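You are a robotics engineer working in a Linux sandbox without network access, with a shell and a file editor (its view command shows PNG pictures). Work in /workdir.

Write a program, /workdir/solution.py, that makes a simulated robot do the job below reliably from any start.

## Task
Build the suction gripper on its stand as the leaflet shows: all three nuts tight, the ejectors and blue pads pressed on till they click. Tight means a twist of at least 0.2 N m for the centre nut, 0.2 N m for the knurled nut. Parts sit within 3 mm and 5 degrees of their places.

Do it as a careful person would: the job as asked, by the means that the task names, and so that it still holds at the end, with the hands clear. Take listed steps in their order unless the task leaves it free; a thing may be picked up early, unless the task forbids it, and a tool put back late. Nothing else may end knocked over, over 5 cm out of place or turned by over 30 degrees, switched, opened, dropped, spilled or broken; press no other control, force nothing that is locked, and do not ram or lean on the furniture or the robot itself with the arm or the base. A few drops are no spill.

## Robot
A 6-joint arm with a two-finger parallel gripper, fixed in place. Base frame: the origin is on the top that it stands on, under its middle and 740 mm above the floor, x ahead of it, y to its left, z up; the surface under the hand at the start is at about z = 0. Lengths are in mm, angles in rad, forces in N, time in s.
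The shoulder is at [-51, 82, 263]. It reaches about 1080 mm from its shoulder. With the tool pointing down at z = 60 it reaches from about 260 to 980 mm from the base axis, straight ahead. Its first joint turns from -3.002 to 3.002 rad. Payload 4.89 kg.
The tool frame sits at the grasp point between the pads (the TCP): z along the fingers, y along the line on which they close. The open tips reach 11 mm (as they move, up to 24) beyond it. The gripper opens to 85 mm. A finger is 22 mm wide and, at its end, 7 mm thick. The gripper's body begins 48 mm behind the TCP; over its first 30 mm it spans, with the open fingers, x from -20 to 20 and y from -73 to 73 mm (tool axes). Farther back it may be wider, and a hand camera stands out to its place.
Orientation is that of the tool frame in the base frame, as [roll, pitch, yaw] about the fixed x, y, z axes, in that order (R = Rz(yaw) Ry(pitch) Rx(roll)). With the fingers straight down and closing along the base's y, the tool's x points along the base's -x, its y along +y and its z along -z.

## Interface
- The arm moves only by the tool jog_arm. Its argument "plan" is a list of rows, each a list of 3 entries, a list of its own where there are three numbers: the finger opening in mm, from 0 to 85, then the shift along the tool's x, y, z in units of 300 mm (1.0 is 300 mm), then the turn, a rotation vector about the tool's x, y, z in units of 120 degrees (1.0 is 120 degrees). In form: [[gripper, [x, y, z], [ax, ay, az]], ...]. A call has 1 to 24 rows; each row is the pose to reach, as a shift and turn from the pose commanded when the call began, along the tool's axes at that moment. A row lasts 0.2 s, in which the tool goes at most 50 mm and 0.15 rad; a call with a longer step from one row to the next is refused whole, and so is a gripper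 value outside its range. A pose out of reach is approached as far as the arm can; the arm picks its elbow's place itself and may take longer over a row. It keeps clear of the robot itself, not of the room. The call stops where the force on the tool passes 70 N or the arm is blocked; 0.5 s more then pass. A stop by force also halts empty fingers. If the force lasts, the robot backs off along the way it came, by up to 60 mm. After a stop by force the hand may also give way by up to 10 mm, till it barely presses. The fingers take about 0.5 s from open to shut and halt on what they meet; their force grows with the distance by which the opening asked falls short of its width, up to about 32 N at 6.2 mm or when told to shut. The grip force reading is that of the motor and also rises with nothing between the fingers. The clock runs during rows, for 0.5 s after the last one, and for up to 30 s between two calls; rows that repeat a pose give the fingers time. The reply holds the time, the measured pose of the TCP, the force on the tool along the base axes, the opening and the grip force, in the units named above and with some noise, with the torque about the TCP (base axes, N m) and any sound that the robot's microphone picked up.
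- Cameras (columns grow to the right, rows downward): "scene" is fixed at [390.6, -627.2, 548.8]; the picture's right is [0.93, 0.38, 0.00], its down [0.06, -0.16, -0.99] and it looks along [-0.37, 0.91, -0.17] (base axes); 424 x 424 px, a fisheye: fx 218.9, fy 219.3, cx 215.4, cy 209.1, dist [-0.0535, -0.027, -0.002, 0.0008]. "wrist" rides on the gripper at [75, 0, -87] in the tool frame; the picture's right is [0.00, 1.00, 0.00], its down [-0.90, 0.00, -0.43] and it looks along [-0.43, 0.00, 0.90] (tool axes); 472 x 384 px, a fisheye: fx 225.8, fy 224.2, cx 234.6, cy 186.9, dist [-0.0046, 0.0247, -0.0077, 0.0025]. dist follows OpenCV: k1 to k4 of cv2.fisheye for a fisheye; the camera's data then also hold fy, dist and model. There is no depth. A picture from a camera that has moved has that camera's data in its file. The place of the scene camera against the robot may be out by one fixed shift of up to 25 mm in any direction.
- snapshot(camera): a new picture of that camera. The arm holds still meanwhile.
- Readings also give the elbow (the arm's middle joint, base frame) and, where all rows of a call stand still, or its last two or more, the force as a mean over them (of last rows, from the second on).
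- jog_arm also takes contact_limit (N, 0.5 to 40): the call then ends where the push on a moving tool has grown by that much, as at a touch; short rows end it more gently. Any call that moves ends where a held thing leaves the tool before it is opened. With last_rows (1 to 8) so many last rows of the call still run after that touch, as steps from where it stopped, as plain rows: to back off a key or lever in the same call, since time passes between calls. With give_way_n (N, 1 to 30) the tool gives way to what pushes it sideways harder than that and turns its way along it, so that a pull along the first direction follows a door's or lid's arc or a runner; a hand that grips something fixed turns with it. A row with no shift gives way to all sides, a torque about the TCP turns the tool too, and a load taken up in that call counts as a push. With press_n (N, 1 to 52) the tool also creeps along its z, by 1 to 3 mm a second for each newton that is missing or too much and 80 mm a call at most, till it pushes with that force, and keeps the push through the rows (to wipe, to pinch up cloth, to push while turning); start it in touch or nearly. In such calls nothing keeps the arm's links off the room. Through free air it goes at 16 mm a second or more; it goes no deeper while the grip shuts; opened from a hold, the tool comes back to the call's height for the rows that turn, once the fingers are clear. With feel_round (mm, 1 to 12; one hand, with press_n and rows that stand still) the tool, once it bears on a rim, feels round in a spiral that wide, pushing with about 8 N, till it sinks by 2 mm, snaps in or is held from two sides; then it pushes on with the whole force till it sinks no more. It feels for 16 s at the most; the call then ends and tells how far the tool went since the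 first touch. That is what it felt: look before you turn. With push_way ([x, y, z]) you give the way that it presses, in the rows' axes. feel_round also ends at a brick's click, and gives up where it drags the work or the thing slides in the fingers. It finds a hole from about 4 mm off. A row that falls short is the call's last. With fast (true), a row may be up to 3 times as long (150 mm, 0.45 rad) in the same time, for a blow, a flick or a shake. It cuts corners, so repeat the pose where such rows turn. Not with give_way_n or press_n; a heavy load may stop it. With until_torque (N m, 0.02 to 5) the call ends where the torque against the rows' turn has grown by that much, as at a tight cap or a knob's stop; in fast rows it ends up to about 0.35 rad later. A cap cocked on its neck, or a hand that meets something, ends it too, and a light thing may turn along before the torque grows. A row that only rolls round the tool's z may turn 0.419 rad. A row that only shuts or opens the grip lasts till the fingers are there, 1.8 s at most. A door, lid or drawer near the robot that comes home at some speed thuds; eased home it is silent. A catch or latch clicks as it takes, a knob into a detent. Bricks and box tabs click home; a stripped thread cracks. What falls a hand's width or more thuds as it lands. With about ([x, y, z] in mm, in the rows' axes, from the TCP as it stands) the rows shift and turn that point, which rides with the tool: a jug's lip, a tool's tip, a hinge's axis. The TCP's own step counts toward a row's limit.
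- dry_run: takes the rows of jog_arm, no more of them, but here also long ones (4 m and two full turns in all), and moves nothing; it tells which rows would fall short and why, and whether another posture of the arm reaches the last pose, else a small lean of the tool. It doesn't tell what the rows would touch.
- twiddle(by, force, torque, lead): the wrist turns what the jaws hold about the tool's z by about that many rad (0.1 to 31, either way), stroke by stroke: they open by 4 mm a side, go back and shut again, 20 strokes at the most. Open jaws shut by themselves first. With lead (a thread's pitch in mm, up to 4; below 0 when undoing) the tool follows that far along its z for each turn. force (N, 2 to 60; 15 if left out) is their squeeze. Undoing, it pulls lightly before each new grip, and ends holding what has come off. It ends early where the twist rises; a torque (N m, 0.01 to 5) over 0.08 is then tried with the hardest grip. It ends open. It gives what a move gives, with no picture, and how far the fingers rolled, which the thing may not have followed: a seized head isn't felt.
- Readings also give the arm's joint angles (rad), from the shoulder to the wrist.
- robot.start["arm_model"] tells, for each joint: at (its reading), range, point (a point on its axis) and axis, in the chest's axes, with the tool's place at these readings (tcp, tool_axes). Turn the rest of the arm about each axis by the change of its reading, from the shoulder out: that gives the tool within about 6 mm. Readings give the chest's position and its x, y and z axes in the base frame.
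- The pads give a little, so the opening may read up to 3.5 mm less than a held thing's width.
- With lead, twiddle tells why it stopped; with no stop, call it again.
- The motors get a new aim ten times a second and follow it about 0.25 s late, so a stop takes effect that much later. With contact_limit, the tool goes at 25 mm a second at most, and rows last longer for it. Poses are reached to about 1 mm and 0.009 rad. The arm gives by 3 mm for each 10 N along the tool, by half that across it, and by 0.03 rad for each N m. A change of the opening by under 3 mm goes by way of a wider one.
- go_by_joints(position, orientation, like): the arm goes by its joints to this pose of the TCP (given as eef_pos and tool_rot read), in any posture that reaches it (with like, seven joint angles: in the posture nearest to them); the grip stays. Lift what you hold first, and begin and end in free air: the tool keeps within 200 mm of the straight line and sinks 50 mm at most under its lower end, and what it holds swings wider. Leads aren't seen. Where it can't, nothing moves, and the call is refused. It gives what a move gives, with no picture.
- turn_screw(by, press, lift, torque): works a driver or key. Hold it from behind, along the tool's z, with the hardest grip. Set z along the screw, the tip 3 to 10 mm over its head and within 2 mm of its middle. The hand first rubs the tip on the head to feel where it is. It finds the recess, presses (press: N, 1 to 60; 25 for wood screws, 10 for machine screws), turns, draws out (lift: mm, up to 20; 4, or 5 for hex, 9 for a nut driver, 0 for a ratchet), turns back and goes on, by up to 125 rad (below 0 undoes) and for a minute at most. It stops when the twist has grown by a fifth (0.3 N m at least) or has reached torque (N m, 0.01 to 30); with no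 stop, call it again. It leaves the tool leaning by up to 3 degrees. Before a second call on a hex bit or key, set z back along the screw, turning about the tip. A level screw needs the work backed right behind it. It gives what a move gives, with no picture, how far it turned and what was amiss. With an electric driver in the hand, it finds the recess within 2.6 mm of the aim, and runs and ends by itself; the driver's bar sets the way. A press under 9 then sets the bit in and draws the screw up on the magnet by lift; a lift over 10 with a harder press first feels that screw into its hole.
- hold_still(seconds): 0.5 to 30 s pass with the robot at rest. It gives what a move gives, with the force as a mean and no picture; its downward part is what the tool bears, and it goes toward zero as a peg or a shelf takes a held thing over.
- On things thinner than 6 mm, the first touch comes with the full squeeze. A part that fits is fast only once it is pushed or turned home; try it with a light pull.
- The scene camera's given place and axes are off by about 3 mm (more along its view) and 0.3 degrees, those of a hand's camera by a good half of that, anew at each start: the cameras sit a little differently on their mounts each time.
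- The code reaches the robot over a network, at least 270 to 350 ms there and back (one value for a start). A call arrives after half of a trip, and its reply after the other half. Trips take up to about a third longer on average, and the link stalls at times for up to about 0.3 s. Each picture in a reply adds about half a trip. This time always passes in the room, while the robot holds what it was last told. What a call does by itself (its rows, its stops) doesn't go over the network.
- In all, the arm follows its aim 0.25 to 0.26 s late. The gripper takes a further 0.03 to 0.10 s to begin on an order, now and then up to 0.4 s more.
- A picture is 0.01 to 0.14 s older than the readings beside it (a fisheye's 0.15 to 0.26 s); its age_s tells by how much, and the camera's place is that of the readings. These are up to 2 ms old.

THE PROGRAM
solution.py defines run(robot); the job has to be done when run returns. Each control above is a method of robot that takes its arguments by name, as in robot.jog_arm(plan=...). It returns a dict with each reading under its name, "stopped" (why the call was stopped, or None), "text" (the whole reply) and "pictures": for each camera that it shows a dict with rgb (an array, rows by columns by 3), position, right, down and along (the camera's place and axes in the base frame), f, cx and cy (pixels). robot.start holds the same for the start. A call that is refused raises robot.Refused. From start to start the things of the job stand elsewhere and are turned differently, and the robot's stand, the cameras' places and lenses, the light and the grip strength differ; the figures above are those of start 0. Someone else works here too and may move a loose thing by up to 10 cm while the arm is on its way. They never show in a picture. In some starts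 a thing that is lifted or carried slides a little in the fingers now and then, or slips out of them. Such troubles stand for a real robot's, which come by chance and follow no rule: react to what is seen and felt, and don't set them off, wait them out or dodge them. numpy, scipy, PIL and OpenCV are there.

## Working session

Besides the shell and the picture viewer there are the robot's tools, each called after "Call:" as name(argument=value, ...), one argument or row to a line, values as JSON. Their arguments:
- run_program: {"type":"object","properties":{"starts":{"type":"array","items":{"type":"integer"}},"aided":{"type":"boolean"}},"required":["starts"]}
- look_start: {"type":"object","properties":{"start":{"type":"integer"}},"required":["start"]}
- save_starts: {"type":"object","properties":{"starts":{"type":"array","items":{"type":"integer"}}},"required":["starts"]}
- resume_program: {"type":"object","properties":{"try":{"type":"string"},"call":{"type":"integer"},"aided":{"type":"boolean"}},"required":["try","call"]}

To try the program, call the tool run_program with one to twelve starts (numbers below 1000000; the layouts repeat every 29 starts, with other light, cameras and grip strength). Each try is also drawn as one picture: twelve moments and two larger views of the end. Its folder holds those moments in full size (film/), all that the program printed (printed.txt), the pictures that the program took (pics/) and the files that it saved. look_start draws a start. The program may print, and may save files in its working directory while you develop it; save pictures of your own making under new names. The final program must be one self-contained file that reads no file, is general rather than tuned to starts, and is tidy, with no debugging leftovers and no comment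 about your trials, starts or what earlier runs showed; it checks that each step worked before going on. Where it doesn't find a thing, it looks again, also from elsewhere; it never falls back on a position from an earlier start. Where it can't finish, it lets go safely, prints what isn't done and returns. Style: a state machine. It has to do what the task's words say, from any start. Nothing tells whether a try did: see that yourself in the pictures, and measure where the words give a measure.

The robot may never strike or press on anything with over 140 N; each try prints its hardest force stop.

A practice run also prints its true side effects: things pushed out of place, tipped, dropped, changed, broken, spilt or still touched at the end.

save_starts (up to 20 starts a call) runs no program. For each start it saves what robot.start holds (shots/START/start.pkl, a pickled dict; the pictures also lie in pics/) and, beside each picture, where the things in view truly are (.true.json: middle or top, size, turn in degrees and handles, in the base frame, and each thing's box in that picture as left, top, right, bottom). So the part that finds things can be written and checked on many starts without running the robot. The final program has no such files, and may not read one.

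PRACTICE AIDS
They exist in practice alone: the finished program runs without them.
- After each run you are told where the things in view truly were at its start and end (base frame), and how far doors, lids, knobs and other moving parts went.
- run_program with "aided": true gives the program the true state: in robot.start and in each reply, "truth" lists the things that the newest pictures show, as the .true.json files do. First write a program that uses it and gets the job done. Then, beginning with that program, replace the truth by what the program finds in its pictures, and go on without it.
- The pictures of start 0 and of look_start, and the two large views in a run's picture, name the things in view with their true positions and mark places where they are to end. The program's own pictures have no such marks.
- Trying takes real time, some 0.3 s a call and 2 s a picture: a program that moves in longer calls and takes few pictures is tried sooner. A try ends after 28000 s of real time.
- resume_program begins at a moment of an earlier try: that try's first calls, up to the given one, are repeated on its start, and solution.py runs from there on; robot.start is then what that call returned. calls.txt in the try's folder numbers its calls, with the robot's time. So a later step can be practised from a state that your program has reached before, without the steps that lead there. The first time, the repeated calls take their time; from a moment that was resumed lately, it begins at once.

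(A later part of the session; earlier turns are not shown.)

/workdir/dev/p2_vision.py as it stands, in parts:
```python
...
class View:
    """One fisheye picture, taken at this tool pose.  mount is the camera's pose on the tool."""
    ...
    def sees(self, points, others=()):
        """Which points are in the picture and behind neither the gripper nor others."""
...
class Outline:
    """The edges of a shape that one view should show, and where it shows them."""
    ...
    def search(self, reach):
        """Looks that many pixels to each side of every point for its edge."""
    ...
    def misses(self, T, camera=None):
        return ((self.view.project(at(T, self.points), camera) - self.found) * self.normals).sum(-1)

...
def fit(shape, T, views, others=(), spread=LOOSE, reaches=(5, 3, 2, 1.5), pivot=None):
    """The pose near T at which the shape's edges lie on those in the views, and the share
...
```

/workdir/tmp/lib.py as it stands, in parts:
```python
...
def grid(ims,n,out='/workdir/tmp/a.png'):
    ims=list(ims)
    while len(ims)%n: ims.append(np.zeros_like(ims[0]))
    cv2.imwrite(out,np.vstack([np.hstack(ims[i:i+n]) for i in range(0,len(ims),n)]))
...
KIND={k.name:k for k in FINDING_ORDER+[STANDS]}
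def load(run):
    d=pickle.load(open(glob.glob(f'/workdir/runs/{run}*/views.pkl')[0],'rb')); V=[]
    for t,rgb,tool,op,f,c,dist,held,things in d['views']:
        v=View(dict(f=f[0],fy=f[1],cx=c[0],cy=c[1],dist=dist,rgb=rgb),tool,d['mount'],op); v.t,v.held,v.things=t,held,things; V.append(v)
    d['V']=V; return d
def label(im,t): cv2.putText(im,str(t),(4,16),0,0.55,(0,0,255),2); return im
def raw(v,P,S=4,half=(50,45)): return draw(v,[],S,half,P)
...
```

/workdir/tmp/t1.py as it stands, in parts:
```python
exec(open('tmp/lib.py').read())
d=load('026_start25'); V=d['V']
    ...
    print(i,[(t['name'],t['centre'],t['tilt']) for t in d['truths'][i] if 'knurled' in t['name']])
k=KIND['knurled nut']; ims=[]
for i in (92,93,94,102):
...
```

View /workdir/tmp/a.png

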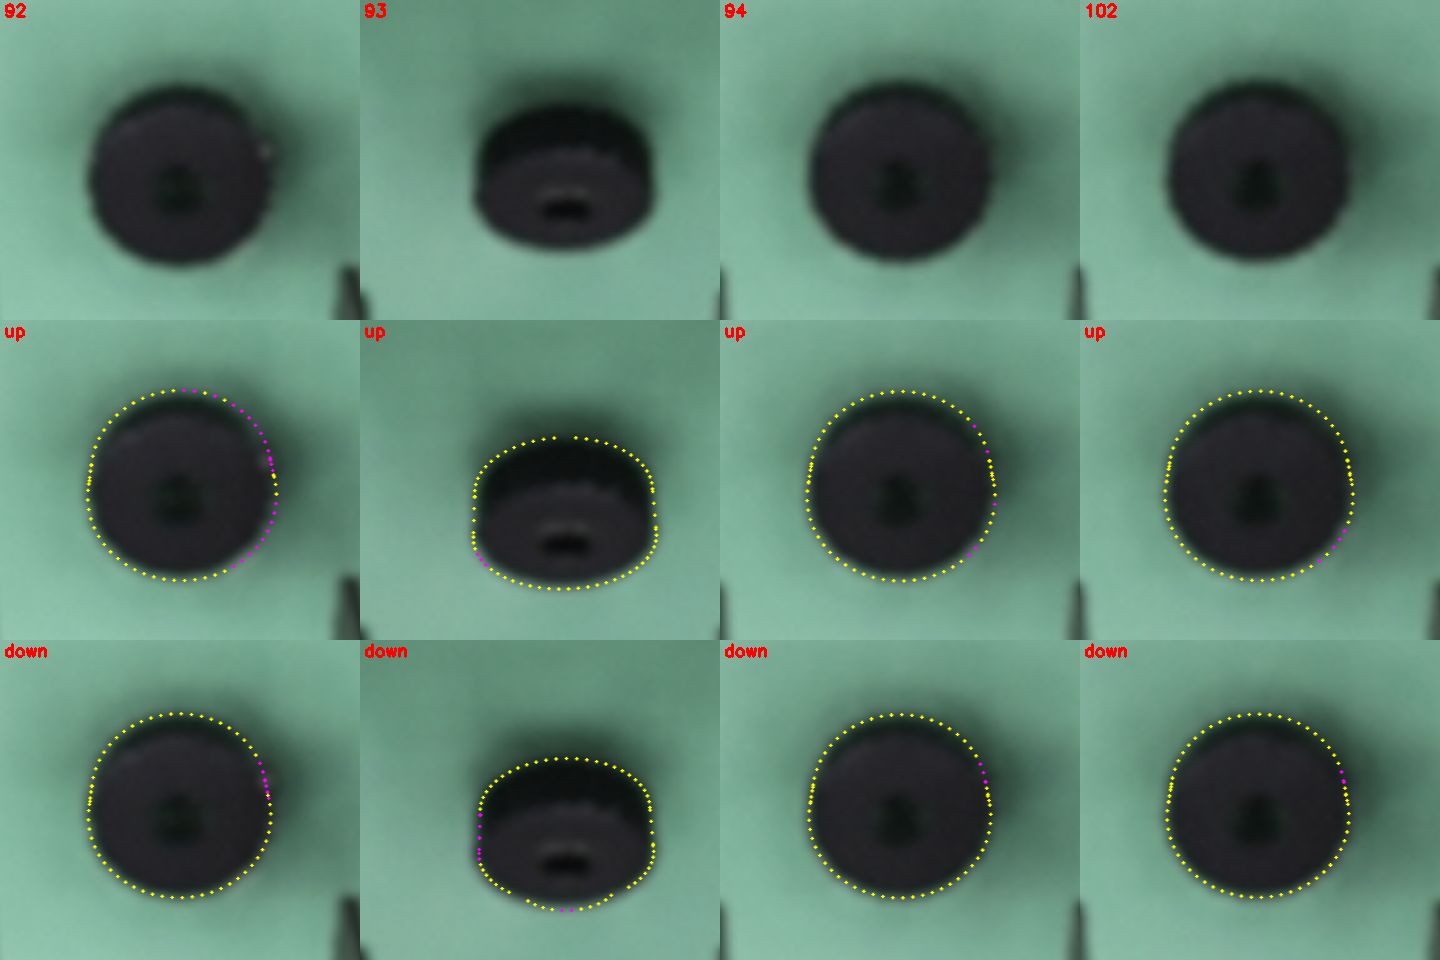

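```bash
cd /workdir; cat > tmp/t2.py <<'E'
exec(open('tmp/lib.py').read())
import re
for run in sorted(glob.glob('runs/02[26]_start*/views.pkl'),key=lambda s:int(s.split('start')[1].split('/')[0])):
    name=run.split('/')[1]
    d=pickle.load(open(run,'rb')); L=open(run.replace('views.pkl','log.txt')).read().splitlines()
    idx={}
    for a,b,c in zip(L,L[1:],L[2:]):
        m=re.search(r'plan (knurled nut|pad|ejector|centre nut) \[(.*?)\] tilt 0',a)
        if m and 'look' in b and 'refresh True' in c: idx.setdefault(m[1],[]).append((int(b.split()[-1]),np.array(m[2].split(),float)))
    out=[]
    for kn in ('knurled nut','pad','ejector'):
        k=KIND[kn]; r=[]
        for i,P in idx.get(kn,[])[:3]:
            t,rgb,tool,op,f,c,dist,held,things=d['views'][i]
            v=View(dict(f=f[0],fy=f[1],cx=c[0],cy=c[1],dist=dist,rgb=rgb),tool,d['mount'],op)
            T=min((T for n,T in things if n==kn),key=lambda T:np.linalg.norm(T[:3,3]-P))
            T,s=fit(k.shape,T,[v],[],(4,4,FIXED,FIXED,FIXED,0.15),(6,4,2,1.5))
            o=Outline(k.shape,T,v).search(2); m=o.misses(T); w=o.weights>0.3
            A=np.c_[o.normals,np.ones(len(m))][w]; x=np.linalg.lstsq(A,m[w],rcond=None)[0]
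            r.append('%.2f/%.2f'%(x[2],s))
        out.append(' '.join(r).ljust(33))
    print(name.ljust(12),*out)
E
OMP_NUM_THREADS=1 python3 tmp/t2.py 2>&1 | cut -c1-250 | head -30
```

```text
022_start0   0.33/0.90 0.15/0.99               -0.19/1.00 -0.14/1.00             0.30/0.84 0.26/0.71              
022_start1   -0.00/0.97 0.19/1.00              -0.06/1.00 -0.05/1.00 0.01/1.00   0.22/0.85 0.39/0.79 0.38/0.78    
022_start2   0.06/1.00 0.08/1.00               -0.20/0.97 -0.10/1.00 -0.04/1.00  0.31/0.82 0.28/0.84 0.34/0.80    
022_start4   0.25/0.94 0.08/1.00               -0.09/1.00 -0.07/0.97 -0.10/0.97  0.09/0.94 0.45/0.82 0.27/0.86    
022_start5   0.09/0.98 0.20/1.00               -0.11/1.00 -0.06/1.00 -0.04/1.00  0.22/0.86 0.30/0.88 0.35/0.81    
022_start6   0.10/0.94 0.08/1.00 -0.05/0.94    -0.04/0.97 -0.11/1.00 -0.11/0.97  0.33/0.86 0.36/0.84              
022_start8   0.13/1.00 0.21/1.00 0.19/0.99     -0.14/0.95 -0.05/1.00 -0.06/1.00  0.26/0.86 0.35/0.81 0.25/0.91    
022_start10  0.11/0.94 -0.19/1.00 -0.02/0.99   -0.07/1.00 -0.04/1.00 -0.04/1.00  0.29/0.89 0.31/0.88 0.38/0.85    
022_start11  0.30/0.95 0.25/0.80 0.32/0.82     -0.03/1.00 -0.07/1.00 0.01/1.00   0.34/0.83 0.49/0.73 0.29/0.78    
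026_start15  0.08/1.00 0.04/0.97               -0.03/1.00 -0.09/1.00 -0.02/1.00  0.37/0.86 0.32/0.89 0.32/0.77    
026_start16  0.06/0.99 -0.01/1.00 0.04/0.97    -0.03/0.97 -0.07/1.00 -0.00/0.97  0.43/0.74 0.38/0.83 0.38/0.79    
026_start18  0.12/0.97 0.12/0.99               -0.10/1.00 0.02/1.00 -0.06/1.00   0.20/0.90 0.29/0.82              
026_start19                                    -0.01/0.97                                                         
022_start19                                    -0.05/0.97                                                         
026_start20  0.37/0.91                         -0.08/1.00                                                         
026_start21  0.09/0.89 0.20/0.88 0.22/0.87     -0.04/1.00 -0.05/1.00 0.03/1.00   0.41/0.77 0.36/0.77              
026_start22  0.11/0.96 0.07/0.97 0.13/0.97     -0.10/1.00 -0.14/1.00 0.05/1.00   0.30/0.86 0.33/0.83 0.32/0.89    
022_start23  0.09/0.96 0.08/0.92 0.01/0.96     0.01/1.00 -0.18/1.00 -0.06/1.00   0.35/0.83 0.36/0.81              
026_start24  0.32/0.93 0.27/0.94               -0.12/1.00 -0.20/1.00 -0.06/1.00  0.41/0.78 0.38/0.80 0.24/0.83    
026_start25  0.38/0.76 0.38/0.79 0.62/0.55     -0.06/1.00 -0.14/0.97 -0.13/1.00                                   
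026_start26  0.26/1.00 0.09/1.00               -0.02/1.00 -0.12/1.00 0.05/0.87   0.37/0.85 0.28/0.90 0.29/0.88    
026_start28  0.18/0.92 0.34/0.96 0.14/0.90     0.09/1.00 0.01/1.00 -0.14/0.90    0.36/0.78 0.34/0.79 0.48/0.77    
022_start28  0.23/0.82 0.26/0.96 0.27/0.91     -0.05/1.00 -0.14/0.95 -0.10/0.95  0.32/0.81 0.42/0.80 0.36/0.77    
026_start32  0.33/0.94 0.10/0.99               -0.09/1.00 -0.08/1.00 -0.12/1.00  0.22/0.90 0.24/0.89              
```

```bash
cd /workdir; grep -h "slipped" runs/0*/log.txt | sed 's/.*SAY//' | sort | uniq -c | sort -rn | head -20; grep -c "slipped" runs/02[26]*/log.txt | tr '\n' ' ' | sed 's/runs.//g; s/.log.txt//g'; echo; grep -l "plate slipped\|beam slipped\|adapter slipped" runs/*/log.txt runs/*/printed.txt | head; sed -n 1,60p dev/p1_geo.py | head -0; grep -n "def \|^class " dev/p1_geo.py
```

```text
      6  put_on: the pad plate slipped out of the fingers
      4  put_aside: the knurled nut slipped out of the fingers
      2  put_on: the knurled nut slipped out of the fingers
      2  put_on: the ejector slipped out of the fingers
      2  put_aside: the pad plate slipped out of the fingers
      2  pick: the pad plate slipped out of the fingers
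      2  pick: the knurled nut slipped out of the fingers
      1  put_on: the flange adapter slipped out of the fingers
      1  put_on: the cross beam slipped out of the fingers
      1  put_on: the centre nut slipped out of the fingers
      1  put_aside: the pad slipped out of the fingers
      1  put_aside: the cross beam slipped out of the fingers
      1  put_aside: the centre nut slipped out of the fingers
022_start0:0 022_start1:1 022_start10:1 022_start11:0 022_start19:0 022_start2:1 022_start23:0 022_start28:2 022_start4:0 022_start5:0 022_start6:0 022_start8:0 026_start15:0 026_start16:1 026_start18:0 026_start19:0 026_start20:0 026_start21:0 026_start22:0 026_start24:0 026_start25:1 026_start26:0 026_start28:2 026_start32:0 
runs/017_start27/log.txt
runs/019_start27/log.txt
runs/020_start12/log.txt
runs/020_start13/log.txt
runs/020_start14/log.txt
runs/020_start9/log.txt
runs/022_start10/log.txt
runs/022_start2/log.txt
runs/022_start28/log.txt
runs/026_start28/log.txt
23:def unit(v):
28:def wrap(angle, period=2 * PI):
32:def heading(angle):
36:def turn(vector):
40:def turn_vector(R):
44:def pose(p=(0, 0, 0), R=np.eye(3)):
50:def shift(x=0.0, y=0.0, z=0.0):
54:def spin(x=0.0, y=0.0, z=0.0):
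58:def level(p, yaw):
62:def inverse(T):
66:def at(T, points):
70:def nudged(T, step):
75:def gap(A, B):
81:def yaw_of(T):
85:def tilt_of(T):
89:def apart(A, B):
96:class Solid:
99:    def __init__(self, boxes=(), rods=()):
110:    def _offsets(self, points):
113:    def distances(self, points):
122:    def _crossings(self, points, eye, grow):
135:    def hides(self, points, eye, margin=1.2):
141:    def covers(self, points, eye):
146:    def skins(self, spacing):
156:    def skin(self, spacing):
160:def block(half_x, half_y, z0, z1, x=0.0, y=0.0):
164:def tip_reach(opening):
169:def gripper_solid(opening, grow=0.0):
183:def gripper_points(opening, grow=0.0):
190:class Kinematics:
194:    def __init__(self, start):
211:    def posture(self, flipped):
219:    def coordinates(self, T):
235:    def tool(self, coordinates):
244:    def joints(self, T):
264:    def spheres(self, q):
269:        def along(angle):
```

```bash
cd /workdir; sed -n 75,175p dev/p1_geo.py; cat tmp/gp.py | head -70; cat tmp/mc.py
```

```text
def gap(A, B):
    """The step that takes A to B (the inverse of nudged)."""
    D = inverse(A) @ B
    return np.r_[D[:3, 3], turn_vector(D)]


def yaw_of(T):
    return np.arctan2(T[1, 0], T[0, 0])


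def tilt_of(T):
    return np.arccos(np.clip(T[2, 2], -1, 1))


def apart(A, B):
    return np.linalg.norm(A[:3, 3] - B[:3, 3])


FLIP = spin(x=PI)


class Solid:
    """Boxes (x0, y0, z0, x1, y1, z1) and, from piece number rods on, upright rods (x, y, z0, z1, r)."""

    def __init__(self, boxes=(), rods=()):
        boxes = np.array(boxes, float).reshape(-1, 6)
        rods = np.array(rods, float).reshape(-1, 5)
        rod_middle = np.c_[rods[:, :2], rods[:, 2:4].mean(1)]
        rod_half = np.c_[rods[:, 4], rods[:, 4], (rods[:, 3] - rods[:, 2]) / 2]
        self.middle = np.vstack([(boxes[:, :3] + boxes[:, 3:]) / 2, rod_middle])
        self.half = np.vstack([np.abs(boxes[:, 3:] - boxes[:, :3]) / 2, rod_half])
        self.rods = len(boxes)
        self.radius = np.linalg.norm(np.abs(self.middle) + self.half, axis=1).max()
        self.low, self.high = (self.middle - self.half).min(0), (self.middle + self.half).max(0)

    def _offsets(self, points):
        return np.float32(points).T[:, None] - np.float32(self.middle).T[..., None]

    def distances(self, points):
        """Signed distances, a row for each piece and a column for each point."""
        local, half = self._offsets(points), np.float32(self.half).T[..., None]
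        x, y, z = np.abs(local) - half
        x[self.rods:] = np.hypot(*local[:2, self.rods:]) - half[0, self.rods:]
        y[self.rods:] = -1e6
        outside = np.maximum(x, 0) ** 2 + np.maximum(y, 0) ** 2 + np.maximum(z, 0) ** 2
        return np.sqrt(outside) + np.minimum(np.maximum(np.maximum(x, y), z), 0)

    def _crossings(self, points, eye, grow):
        """Where the line from each point (0) to the eye (1) enters and leaves each piece."""
        start, half = self._offsets(points), np.float32(self.half).T[..., None] + grow
        way = np.float32(eye - points + 1e-5).T[:, None]
        middle, span = -start / way, half / np.abs(way)
        first, last = (middle - span).max(0), (middle + span).min(0)
        start, way, radius = start[:2, self.rods:], way[:2], half[0, self.rods:]
        square, along = (way * way).sum(0), (way * start).sum(0)
        root = np.sqrt(np.maximum(along * along - square * ((start * start).sum(0) - radius * radius), 0))
        first[self.rods:] = np.maximum(first[self.rods:], (-along - root) / square)
        last[self.rods:] = np.minimum(last[self.rods:], (-along + root) / square)
        return first, last

    def hides(self, points, eye, margin=1.2):
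        """Which points lie behind a piece as seen from the eye."""
        grow = np.where(self.distances(points) < margin + 0.3, np.float32(-0.45), np.float32(margin))
        first, last = self._crossings(points, eye, grow)
        return ((first < last) & (last > 0) & (first < 1)).any(0)

    def covers(self, points, eye):
        """Which points lie within the silhouette as seen from the eye."""
        first, last = self._crossings(points, eye, np.float32(0))
        return (first < last).any(0)

    def skins(self, spacing):
        """For each piece, points on its surface about that far apart."""
        for i, (middle, half) in enumerate(zip(self.middle, self.half)):
            steps = [np.linspace(-1, 1, int(np.ceil(2 * h / spacing)) + 1) for h in half]
            grid = np.stack(np.meshgrid(*steps), -1).reshape(-1, 3)
            grid = grid[np.abs(grid).max(1) > 0.999]
            if i >= self.rods:
                grid[:, :2] = unit(grid[:, :2]) * np.abs(grid[:, :2]).max(1, keepdims=True)
            yield middle + grid * half

    def skin(self, spacing):
        return np.vstack(list(self.skins(spacing)))


def block(half_x, half_y, z0, z1, x=0.0, y=0.0):
    return (x - half_x, y - half_y, z0, x + half_x, y + half_y, z1)


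def tip_reach(opening):
    """How far the finger tips reach beyond the TCP at this opening."""
    return 24.3 - 57.15 * (1 - np.sqrt(1 - (opening / 114.3 - 0.1) ** 2))


def gripper_solid(opening, grow=0.0):
    """The palm, the fingers, their links and the plug in the tool frame, grown outward by so much."""
    inner, outer, tip = opening / 2, opening / 2 + grow, tip_reach(opening)
    finger, link = 11 + grow, 20 + grow
    boxes = [(-link, -45, -78, link, 45, -48)]
    for side in (-1, 1):
        boxes += [(-finger, side * inner, tip - 38, finger, side * (outer + 7.5), tip),
exec(open('/workdir/tmp/lib.py').read())
import time,types
W=pickle.load(open('/workdir/tmp/worlds.pkl','rb'))
KIND={k.name:k for k in FINDING_ORDER+[STANDS]}
def make(w):
    J=Job.__new__(Job); J.arm=Kinematics(w['start']); b=J.bench=Bench(w['M']); b.unknown=[]
    b.furniture.append(Thing(LEAFLET,w['L']))
    for n,T in w['things']:
        k=KIND[n]; (b.loose if k.faces else b.fixtures).append(Thing(k.shape,T,k))
    J.planner=Planner(J.arm,pose(at(b.mat,(0,-150,250)),FLIP[:3,:3]))
    home=level(at(b.mat,(0,-170,330)),yaw_of(b.mat)-PI/2)@FLIP
    J.hand=types.SimpleNamespace(mount=NOM,aim=home,width=85,opening=85,reply={'joint angles':[0]*7,'time_s':0})
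    J.grasper=Grasper(J.planner,b,J.hand); J.seats=leaflet_order(b.fixtures[0]); J.hints=[];J.shunned=[];J.bad_spots=[];J.held=None;J.setbacks=0
    return J
def sim(r):
    J=make(W[r]); b=J.bench; H=J.hand; out=[]; t0=time.process_time(); n=0
    def go(T,tag):
        way=J.way_to(T)
        if way is None: out.append('NOWAY '+tag)
        H.aim=T; return len(way or [])
    rows=0
    while n<45:
        n+=1; t=time.process_time()
        try: st=J.choose()
        except Setback as e:
            out.append('SETBACK '+str(e)); J.hints=[]; s=J.seat; s.done=True; s.part=Thing(s.kind.shape,s.T,s.kind); b.built.append(s.part); continue
        if st==J.finish: break
        if st==J.search:
            out.append('missing '+J.seat.kind.name); s=J.seat; s.done=True; s.part=Thing(s.kind.shape,s.T,s.kind); b.built.append(s.part); continue
        g,p=J.grasp,J.part; T=p.T@g.tool; H.opening=H.width=g.opening
        if g.flipped!=J.arm.flipped:
            H.follow=lambda way:setattr(H,'aim',way[-1]); H.swing=lambda T,j:(setattr(H,'aim',T),H.reply.update({'joint angles':[0,0,0,0,0,-1 if g.flipped else 1,0]}))
            try: J.take_posture(g.flipped); out.append('FLIP' if g.flipped else 'unflip')
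            except Setback as e: out.append(str(e).upper()); J.arm.flipped=g.flipped
        rows+=go(T@shift(z=-g.back),'pick '+p.kind.name); b.loose.remove(p); J.held=inverse(g.tool); H.aim=T@g.way_out[-1]
        tag=f"{p.kind.name[:5]}{g.cost:.1f}"
        if J.aside or not g.square:
            spot=J.free_spot(p,g,J.held)
            if spot is None: out.append('NOSPOT '+tag); spot=p.T
            rows+=go(shift(z=40)@spot@g.tool,'aside'); p.T=spot; b.loose.append(p); H.aim=spot@g.tool@shift(z=-55)
            out.append(('EARLY ' if J.aside else 'regrasp ')+tag)
        else:
            goal=J.grasper.seating(J.seat,g.width,J.held); s=J.seat
            rows+=go(shift(z=s.kind.entry+24)@goal@g.tool,'seat '+p.kind.name); s.done=True; s.part=p; p.T=s.goal; b.built.append(p); H.aim=shift(z=55)@goal@g.tool
            if g.cost>1: out.append(tag)
        J.held=None
        if time.process_time()-t>25: out.append('slow%.0f'%(time.process_time()-t))
    print(r,'cpu %.0f'%(time.process_time()-t0),'rows',rows,out,flush=True)
if __name__=='__main__':
    import multiprocessing as mp
    rs=[r for r in RUNS if r in W and (len(sys.argv)<2 or r.split('start')[1] in sys.argv[1:])]
    with mp.Pool(2) as p: p.map(sim,rs,1)
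exec(open('/workdir/tmp/gp.py').read().split("if __name__")[0])
def trial(seed):
    rnd=np.random.default_rng(seed); r=RUNS[rnd.integers(len(RUNS))]; J=make(W[r]); b=J.bench; H=J.hand
    n=int(rnd.choice([0,1,2,3,4,5,6,7,8,9,11,13,15,16])); kind=J.seats[n].kind
    if len(sys.argv)>3 and sys.argv[3]!='-':
        n=int(rnd.choice([i for i,s in enumerate(J.seats) if s.kind.name.startswith(sys.argv[3]) and (sys.argv[3]!='pad' or s.kind is PADS)])); kind=J.seats[n].kind
    for s in J.seats[:n]:
        s.done=True; s.part=Thing(s.kind.shape,s.T,s.kind); b.built.append(s.part)
        p=[t for t in b.loose if t.kind is s.kind]
        if p: b.loose.remove(p[0])
    st=b.fixtures[0].T
    b.loose=[t for t in b.loose if t.kind is not kind and (np.abs(at(inverse(st),t.T[:3,3])[:2])>(200,110)).any()]
    for _ in range(500):
        xy=at(st,(*rnd.uniform(-1,1,2)*(190,110),0)) if rnd.random()<0.75 else at(W[r]['L'],(rnd.uniform(-200,200),rnd.uniform(-40,-8),0))
        o=np.eye(4) if not kind.odd or rnd.random()<0.25 else kind.odd[0] if rnd.random()<0.3 else kind.odd[rnd.integers(len(kind.odd))]
        if len(sys.argv)>4: xy=at(b.mat,(rnd.uniform(-300,300),-170,0))
        deck=rnd.random()<0.3 and not kind.leans
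        z=b.floor(np.r_[xy[:2],100 if deck else 5])
        T=level((*xy[:2],z),rnd.uniform(0,7))@o; pts=at(T,kind.shape.skin)
        if all(t.room(pts)>(-0.6 if len(sys.argv)<5 or t is b.table else 35) for t in b.obstacles()): break
    part=Thing(kind.shape,T,kind); b.loose.append(part); out=[]; t0=time.process_time()
    tag=f"{seed} {r[9:]} seat{n} {kind.name} at {np.round(at(inverse(st),middle_of(kind,T)))} tilt {np.degrees(tilt_of(T)):.0f}"
    ok=False
    for k in range(6):
        try: s=J.choose()
        except Setback as e: out.append('FAIL '+str(e)); break
        g,p=J.grasp,J.part; T=p.T@g.tool; H.opening=H.width=g.opening
        if g.flipped!=J.arm.flipped:
            H.follow=lambda way:setattr(H,'aim',way[-1]); H.swing=lambda T,j:(setattr(H,'aim',T),H.reply.update({'joint angles':[0,0,0,0,0,-1 if g.flipped else 1,0]}))
            J.take_posture(g.flipped)
        if J.way_to(T@shift(z=-g.back)) is None: out.append('NOWAY')
        b.loose.remove(p); J.held=inverse(g.tool); H.aim=T@g.way_out[-1]
        out.append(f"{p.kind.name[:5]}{g.cost:.1f}")
        if g.square: ok=True; break
        spot=J.free_spot(p,g,J.held); p.T=spot; b.loose.append(p); H.aim=spot@g.tool@shift(z=-55); J.held=None
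    print('ok  ' if ok and 'NOWAY' not in out else 'BAD ',tag,out,'cpu %.0f'%(time.process_time()-t0),flush=True)
if __name__=='__main__':
    import multiprocessing as mp
    with mp.Pool(2) as p: p.map(trial,range(int(sys.argv[1]),int(sys.argv[2])),1)
```

```bash
cd /workdir; sed -n 183,200p runs/026_start22/log.txt | cut -c1-200; grep -l "70 N" runs/02*/log.txt; for s in 1 8; do grep -B8 -A2 "70 N" runs/022_start$s/log.txt | cut -c1-200; echo; done; cat runs/026_start21/printed.txt | tail -5; sed -n 169,190p dev/p1_geo.py
```

```text
  585.7     look 61
  585.7   height -0.6304301957242302
  585.7 SAY the pad plate is on
  593.7     look 62
  603.3     look 63
  603.3   detect 2 []
  603.3 plan pad plate [452.34 202.69   8.53] tilt 20 aside False ('cost 11.1 sq 0 flip 0 open 68 back 48 worldlean 8', 'tip', array([ 0.5 , -0.  ,  1.55])) cpu 1.7
  620.4     look 64
  620.4   refresh True [-0.25 -0.12  0.26  0.4  -0.02 -0.06]
  623.4   settle [ 0.5  -0.37  0.16  0.26  0.08  0.05] 3.0 s
  625.9   feel [ 0.38 -0.28 -0.07]
  627.3     reply ['stopped in row 1: the force on the tool passed its limit at 70 N (the readings are from after the stop); the c']
  627.3   grip 0 0.0 [-1.81 -0.95 13.18]
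  630.4 SAY pick: the fingers didn't close on the pad plate
  632.0 plan pad plate [452.52 202.74   8.86] tilt 20 aside False ('cost 11.1 sq 0 flip 0 open 68 back 48 worldlean 8', 'tip', array([0.5 , 0.  , 1.55])) cpu 1.5
  641.0     look 65
  641.0   refresh False [0. 0. 0. 0. 0. 0.]
  641.0 SAY pick: the pad plate isn't where it was
runs/020_start14/log.txt
runs/026_start21/log.txt
runs/026_start22/log.txt


the gripper is built
def gripper_solid(opening, grow=0.0):
    """The palm, the fingers, their links and the plug in the tool frame, grown outward by so much."""
    inner, outer, tip = opening / 2, opening / 2 + grow, tip_reach(opening)
    finger, link = 11 + grow, 20 + grow
    boxes = [(-link, -45, -78, link, 45, -48)]
    for side in (-1, 1):
        boxes += [(-finger, side * inner, tip - 38, finger, side * (outer + 7.5), tip),
                  (-finger, side * inner, tip - 38, finger, side * (outer + 14), tip - 20),
                  (-link, side * (inner - 2), tip - 58, link, side * (outer + 30), tip - 38),
                  (-link, side * 10, -78, link, side * max(outer + 31, 62), tip - 56)]
    return Solid(boxes + [(-55 - grow, -18 - grow, -112, -38, 18 + grow, -76)])


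@functools.lru_cache(maxsize=None)
def gripper_points(opening, grow=0.0):
    """Points on the gripper's surface, closer together on the fingers."""
    solid = gripper_solid(opening, grow)
    return np.vstack([fine if i in (1, 5) else coarse
                      for i, (fine, coarse) in enumerate(zip(solid.skins(4.5), solid.skins(9)))])


class Kinematics:
```

```bash
cd /workdir; grep -h "^ *[0-9.]* plan \(pad plate\|cross beam\)" runs/022*/log.txt runs/026*/log.txt | grep -v "sq 1" | sed 's/ aside//; s/array//; s/cpu.*//' | cut -c9-170 | awk '!s[$0]++' | head -70
```

```text
plan pad plate [344.51 142.14   8.41] tilt 8 True ('cost 1.1 sq 0 flip 0 open 68 back 48 worldlean 7', 'tip', ([-0. , 20. ,  1.5])) 
plan pad plate [ 280.66 -170.04   -1.45] tilt 1 False ('cost 1.0 sq 0 flip 1 open 68 back 48 worldlean 0', 'tip', ([-0., -0.,  3.])) 
plan cross beam [409.55 515.75  10.37] tilt 31 False ('cost 5.0 sq 0 flip 0 open 54 back 48 worldlean 19', 'tip', ([0.  , 0.2 , 5.02])) 
plan cross beam [409.63 515.73  10.46] tilt 31 False ('cost 5.0 sq 0 flip 0 open 54 back 48 worldlean 19', 'tip', ([0.  , 0.2 , 5.02])) 
plan pad plate [241.87 341.96   1.54] tilt 2 True False 
plan pad plate [241.87 341.96   1.54] tilt 2 False False 
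plan pad plate [242.05 341.62   2.21] tilt 2 False ('cost 10.2 sq 0 flip 1 open 64 back 48 worldlean 29', 'tip', ([ 0.  , 32.26,  4.43])) 
plan pad plate [475.32  60.62   0.56] tilt 0 True ('cost 0.1 sq 0 flip 0 open 68 back 48 worldlean 0', 'tip', ([-0. , -0. ,  1.5])) 
plan pad plate [ 229.9  -174.54    5.59] tilt 17 False False 
plan pad plate [ 229.83 -175.41    6.58] tilt 17 False False 
plan pad plate [ 229.82 -175.67    6.17] tilt 16 False False 
plan pad plate [ 229.99 -175.5     6.83] tilt 17 False False 
plan pad plate [ 229.93 -175.57    6.67] tilt 17 False False 
plan pad plate [ 230.3  -175.22    7.21] tilt 17 False False 
plan pad plate [ 229.97 -175.55    6.93] tilt 17 False False 
plan pad plate [ 230.51 -175.33    7.83] tilt 17 False False 
plan pad plate [ 230.38 -175.21    7.17] tilt 17 False False 
plan pad plate [ 230.24 -175.56    6.99] tilt 17 False False 
plan pad plate [ 230.   -175.67    6.63] tilt 17 False False 
plan pad plate [ 229.82 -175.75    6.27] tilt 17 False False 
plan pad plate [ 230.11 -175.56    6.7 ] tilt 17 False False 
plan pad plate [ 230.05 -175.55    7.09] tilt 17 False False 
plan pad plate [ 230.46 -175.39    7.84] tilt 17 False False 
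plan pad plate [ 229.72 -175.6     6.1 ] tilt 16 False False 
plan pad plate [ 230.44 -175.16    7.83] tilt 17 False False 
plan pad plate [ 229.8  -175.47    6.52] tilt 17 False False 
plan pad plate [ 230.22 -175.57    7.23] tilt 17 False False 
plan pad plate [ 229.58 -175.55    6.16] tilt 16 False False 
plan pad plate [ 229.91 -175.63    6.72] tilt 17 False False 
plan cross beam [283.64 475.85   9.79] tilt 4 False ('cost 5.0 sq 0 flip 0 open 54 back 48 worldlean 14', 'tip', ([ 0.  , -0.2 ,  5.02])) 
plan pad plate [206.1  239.21  14.7 ] tilt 13 False ('cost 0.3 sq 0 flip 1 open 68 back 48 worldlean 13', 'tip', ([-0. , -0. ,  1.5])) 
plan pad plate [325.42 226.49   2.49] tilt 4 True ('cost 1.5 sq 0 flip 0 open 64 back 48 worldlean 4', 'tip', ([-0. , 20. ,  1.5])) 
plan pad plate [325.61 226.27   2.22] tilt 4 True ('cost 2.4 sq 0 flip 0 open 64 back 48 worldlean 4', 'tip', ([-0., 20.,  3.])) 
plan pad plate [184.44 313.36   0.13] tilt 1 True ('cost 0.9 sq 0 flip 0 open 68 back 48 worldlean 0', 'tip', ([ -0. , -20. ,   1.5])) 
plan pad plate [317.88 119.     3.46] tilt 4 True ('cost 1.0 sq 0 flip 1 open 68 back 48 worldlean 4', 'tip', ([  0. , -20. ,   1.5])) 
plan pad plate [339.27 248.6   -0.39] tilt 0 True ('cost 0.5 sq 0 flip 0 open 68 back 48 worldlean 0', 'tip', ([  0. , -10. ,   1.5])) 
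plan pad plate [ 323.92 -114.22   11.76] tilt 13 False ('cost 3.4 sq 0 flip 0 open 68 back 48 worldlean 14', 'tip', ([0.  , 0.73, 1.61])) 
plan pad plate [214.6  241.37   9.59] tilt 7 True ('cost 0.6 sq 0 flip 0 open 68 back 48 worldlean 6', 'tip', ([ 0. , 10. ,  1.5])) 
plan cross beam [344.98 486.79  12.08] tilt 35 False ('cost 4.9 sq 0 flip 0 open 54 back 48 worldlean 23', 'tip', ([ 0.  , -0.2 ,  5.02])) 
plan pad plate [485.75 148.81   6.71] tilt 6 True ('cost 0.1 sq 0 flip 0 open 68 back 48 worldlean 5', 'tip', ([ 0. , -0. ,  1.5])) 
plan pad plate [361.02 113.94   0.  ] tilt 0 True ('cost 0.0 sq 0 flip 0 open 68 back 48 worldlean 0', 'tip', ([ 0. , -0. ,  1.5])) 
plan pad plate [ 230.69 -175.04    7.61] tilt 16 False ('cost 14.7 sq 0 flip 0 open 67 back 48 worldlean 28', 'tip', ([ 0.39, 20.45,  3.19])) 
plan pad plate [ 230.41 -175.53    6.6 ] tilt 16 False ('cost 15.2 sq 0 flip 0 open 63 back 48 worldlean 28', 'tip', ([ 0.39, 20.44,  3.19])) 
plan pad plate [398.9   82.19  10.28] tilt 9 True ('cost 0.2 sq 0 flip 0 open 68 back 48 worldlean 8', 'tip', ([ 0. , -0. ,  1.5])) 
plan pad plate [277.83 -84.29   7.93] tilt 15 False ('cost 9.3 sq 0 flip 1 open 61 back 48 worldlean 18', 'tip', ([ 0.  , -0.09,  4.49])) 
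plan pad plate [277.75 -84.54   8.26] tilt 18 False ('cost 12.6 sq 0 flip 0 open 67 back 48 worldlean 19', 'tip', ([0.97, 0.8 , 1.84])) 
plan pad plate [277.94 -84.47   8.22] tilt 18 False ('cost 12.7 sq 0 flip 0 open 67 back 48 worldlean 19', 'tip', ([0.97, 0.79, 1.84])) 
plan pad plate [379.91  30.02   9.63] tilt 19 True ('cost 4.3 sq 0 flip 0 open 68 back 48 worldlean 19', 'tip', ([-0. ,  0. ,  4.5])) 
plan pad plate [ 297.39 -130.73    9.01] tilt 7 False ('cost 3.5 sq 0 flip 0 open 68 back 48 worldlean 19', 'tip', ([0.  , 0.58, 1.57])) 
plan pad plate [186.29 346.64  -0.25] tilt 0 True ('cost 0.1 sq 0 flip 0 open 68 back 48 worldlean 0', 'tip', ([ 0. , -0. ,  1.5])) 
plan pad plate [186.51 346.12  -0.48] tilt 0 True ('cost 1.0 sq 0 flip 0 open 68 back 48 worldlean 0', 'tip', ([ 0., -0.,  3.])) 
plan pad plate [452.34 202.69   8.53] tilt 20 False ('cost 11.1 sq 0 flip 0 open 68 back 48 worldlean 8', 'tip', ([ 0.5 , -0.  ,  1.55])) 
plan pad plate [452.52 202.74   8.86] tilt 20 False ('cost 11.1 sq 0 flip 0 open 68 back 48 worldlean 8', 'tip', ([0.5 , 0.  , 1.55])) 
plan pad plate [450.7  102.57   0.33] tilt 0 True ('cost 0.0 sq 0 flip 0 open 68 back 48 worldlean 0', 'tip', ([ 0. , -0. ,  1.5])) 
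plan pad plate [ 324.81 -142.35   -1.23] tilt 1 False ('cost 0.9 sq 0 flip 1 open 68 back 48 worldlean 0', 'tip', ([-0., -0.,  3.])) 
plan pad plate [247.89 128.28   8.43] tilt 9 True ('cost 0.2 sq 0 flip 1 open 68 back 48 worldlean 8', 'tip', ([-0. , -0. ,  1.5])) 
plan pad plate [276.69 333.13   2.14] tilt 2 True ('cost 0.1 sq 0 flip 0 open 68 back 48 worldlean 2', 'tip', ([-0. , -0. ,  1.5])) 
plan pad plate [315.7  110.86   9.9 ] tilt 9 False ('cost 0.2 sq 0 flip 1 open 68 back 48 worldlean 9', 'tip', ([ 0. , -0. ,  1.5])) 
```

```bash
cd /workdir; cat > tmp/t3.py <<'E'
exec(open('tmp/lib.py').read())
ims=[]
for run,P,idx in (('026_start19',(218,-158,25),None),('026_start20',(264,-70,25),None)):
    d=load(run); V=d['V']; P=np.array(P,float)
    c=[(np.linalg.norm(v.eye-P),i) for i,v in enumerate(V) if i>(51 if '19' in run else 69) and v.sees(P[None])[0]]
    print(run,len(V),[(i,round(x)) for x,i in sorted(c)[:12]])
    for x,i in sorted(c)[:12:2]:
        ims.append(label(raw(V[i],P,2.2,(105,85)),f'{run[-2:]} v{i}'))
    print([t for t in d['truths'][sorted(c)[0][1]] if 'plate' in t['name']])
grid(ims,4)
E
OMP_NUM_THREADS=1 python3 tmp/t3.py 2>&1 | cut -c1-700 | head -30
```

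```text
026_start19 125 [(52, 151), (64, 251), (106, 253), (53, 264), (54, 268), (111, 290), (69, 291), (120, 301), (92, 301), (78, 301), (91, 419), (84, 419)]
[{'name': 'pad plate', 'centre': [218.0, -158.0, 25.0], 'size': [56.0, 124.0, 42.0], 'yaw': 114.0, 'tilt': 101, 'foot_top_z': [-7.0, 56.0]}, {'name': 'pad plate', 'centre': [461.0, 144.0, 103.0], 'size': [56.0, 124.0, 42.0], 'yaw': -135.0, 'tilt': 0, 'foot_top_z': [82.0, 124.0]}]
026_start20 149 [(70, 162), (144, 254), (102, 254), (94, 256), (136, 257), (71, 261), (72, 268), (130, 286), (88, 286), (107, 296), (121, 310), (79, 311)]
[{'name': 'pad plate', 'centre': [264.0, -70.0, 28.0], 'size': [56.0, 124.0, 42.0], 'yaw': 121.0, 'tilt': 90, 'foot_top_z': [0.0, 56.0]}, {'name': 'pad plate', 'centre': [732.0, 329.0, 21.0], 'size': [56.0, 124.0, 42.0], 'yaw': -45.0, 'tilt': 0, 'foot_top_z': [0.0, 42.0]}]
```

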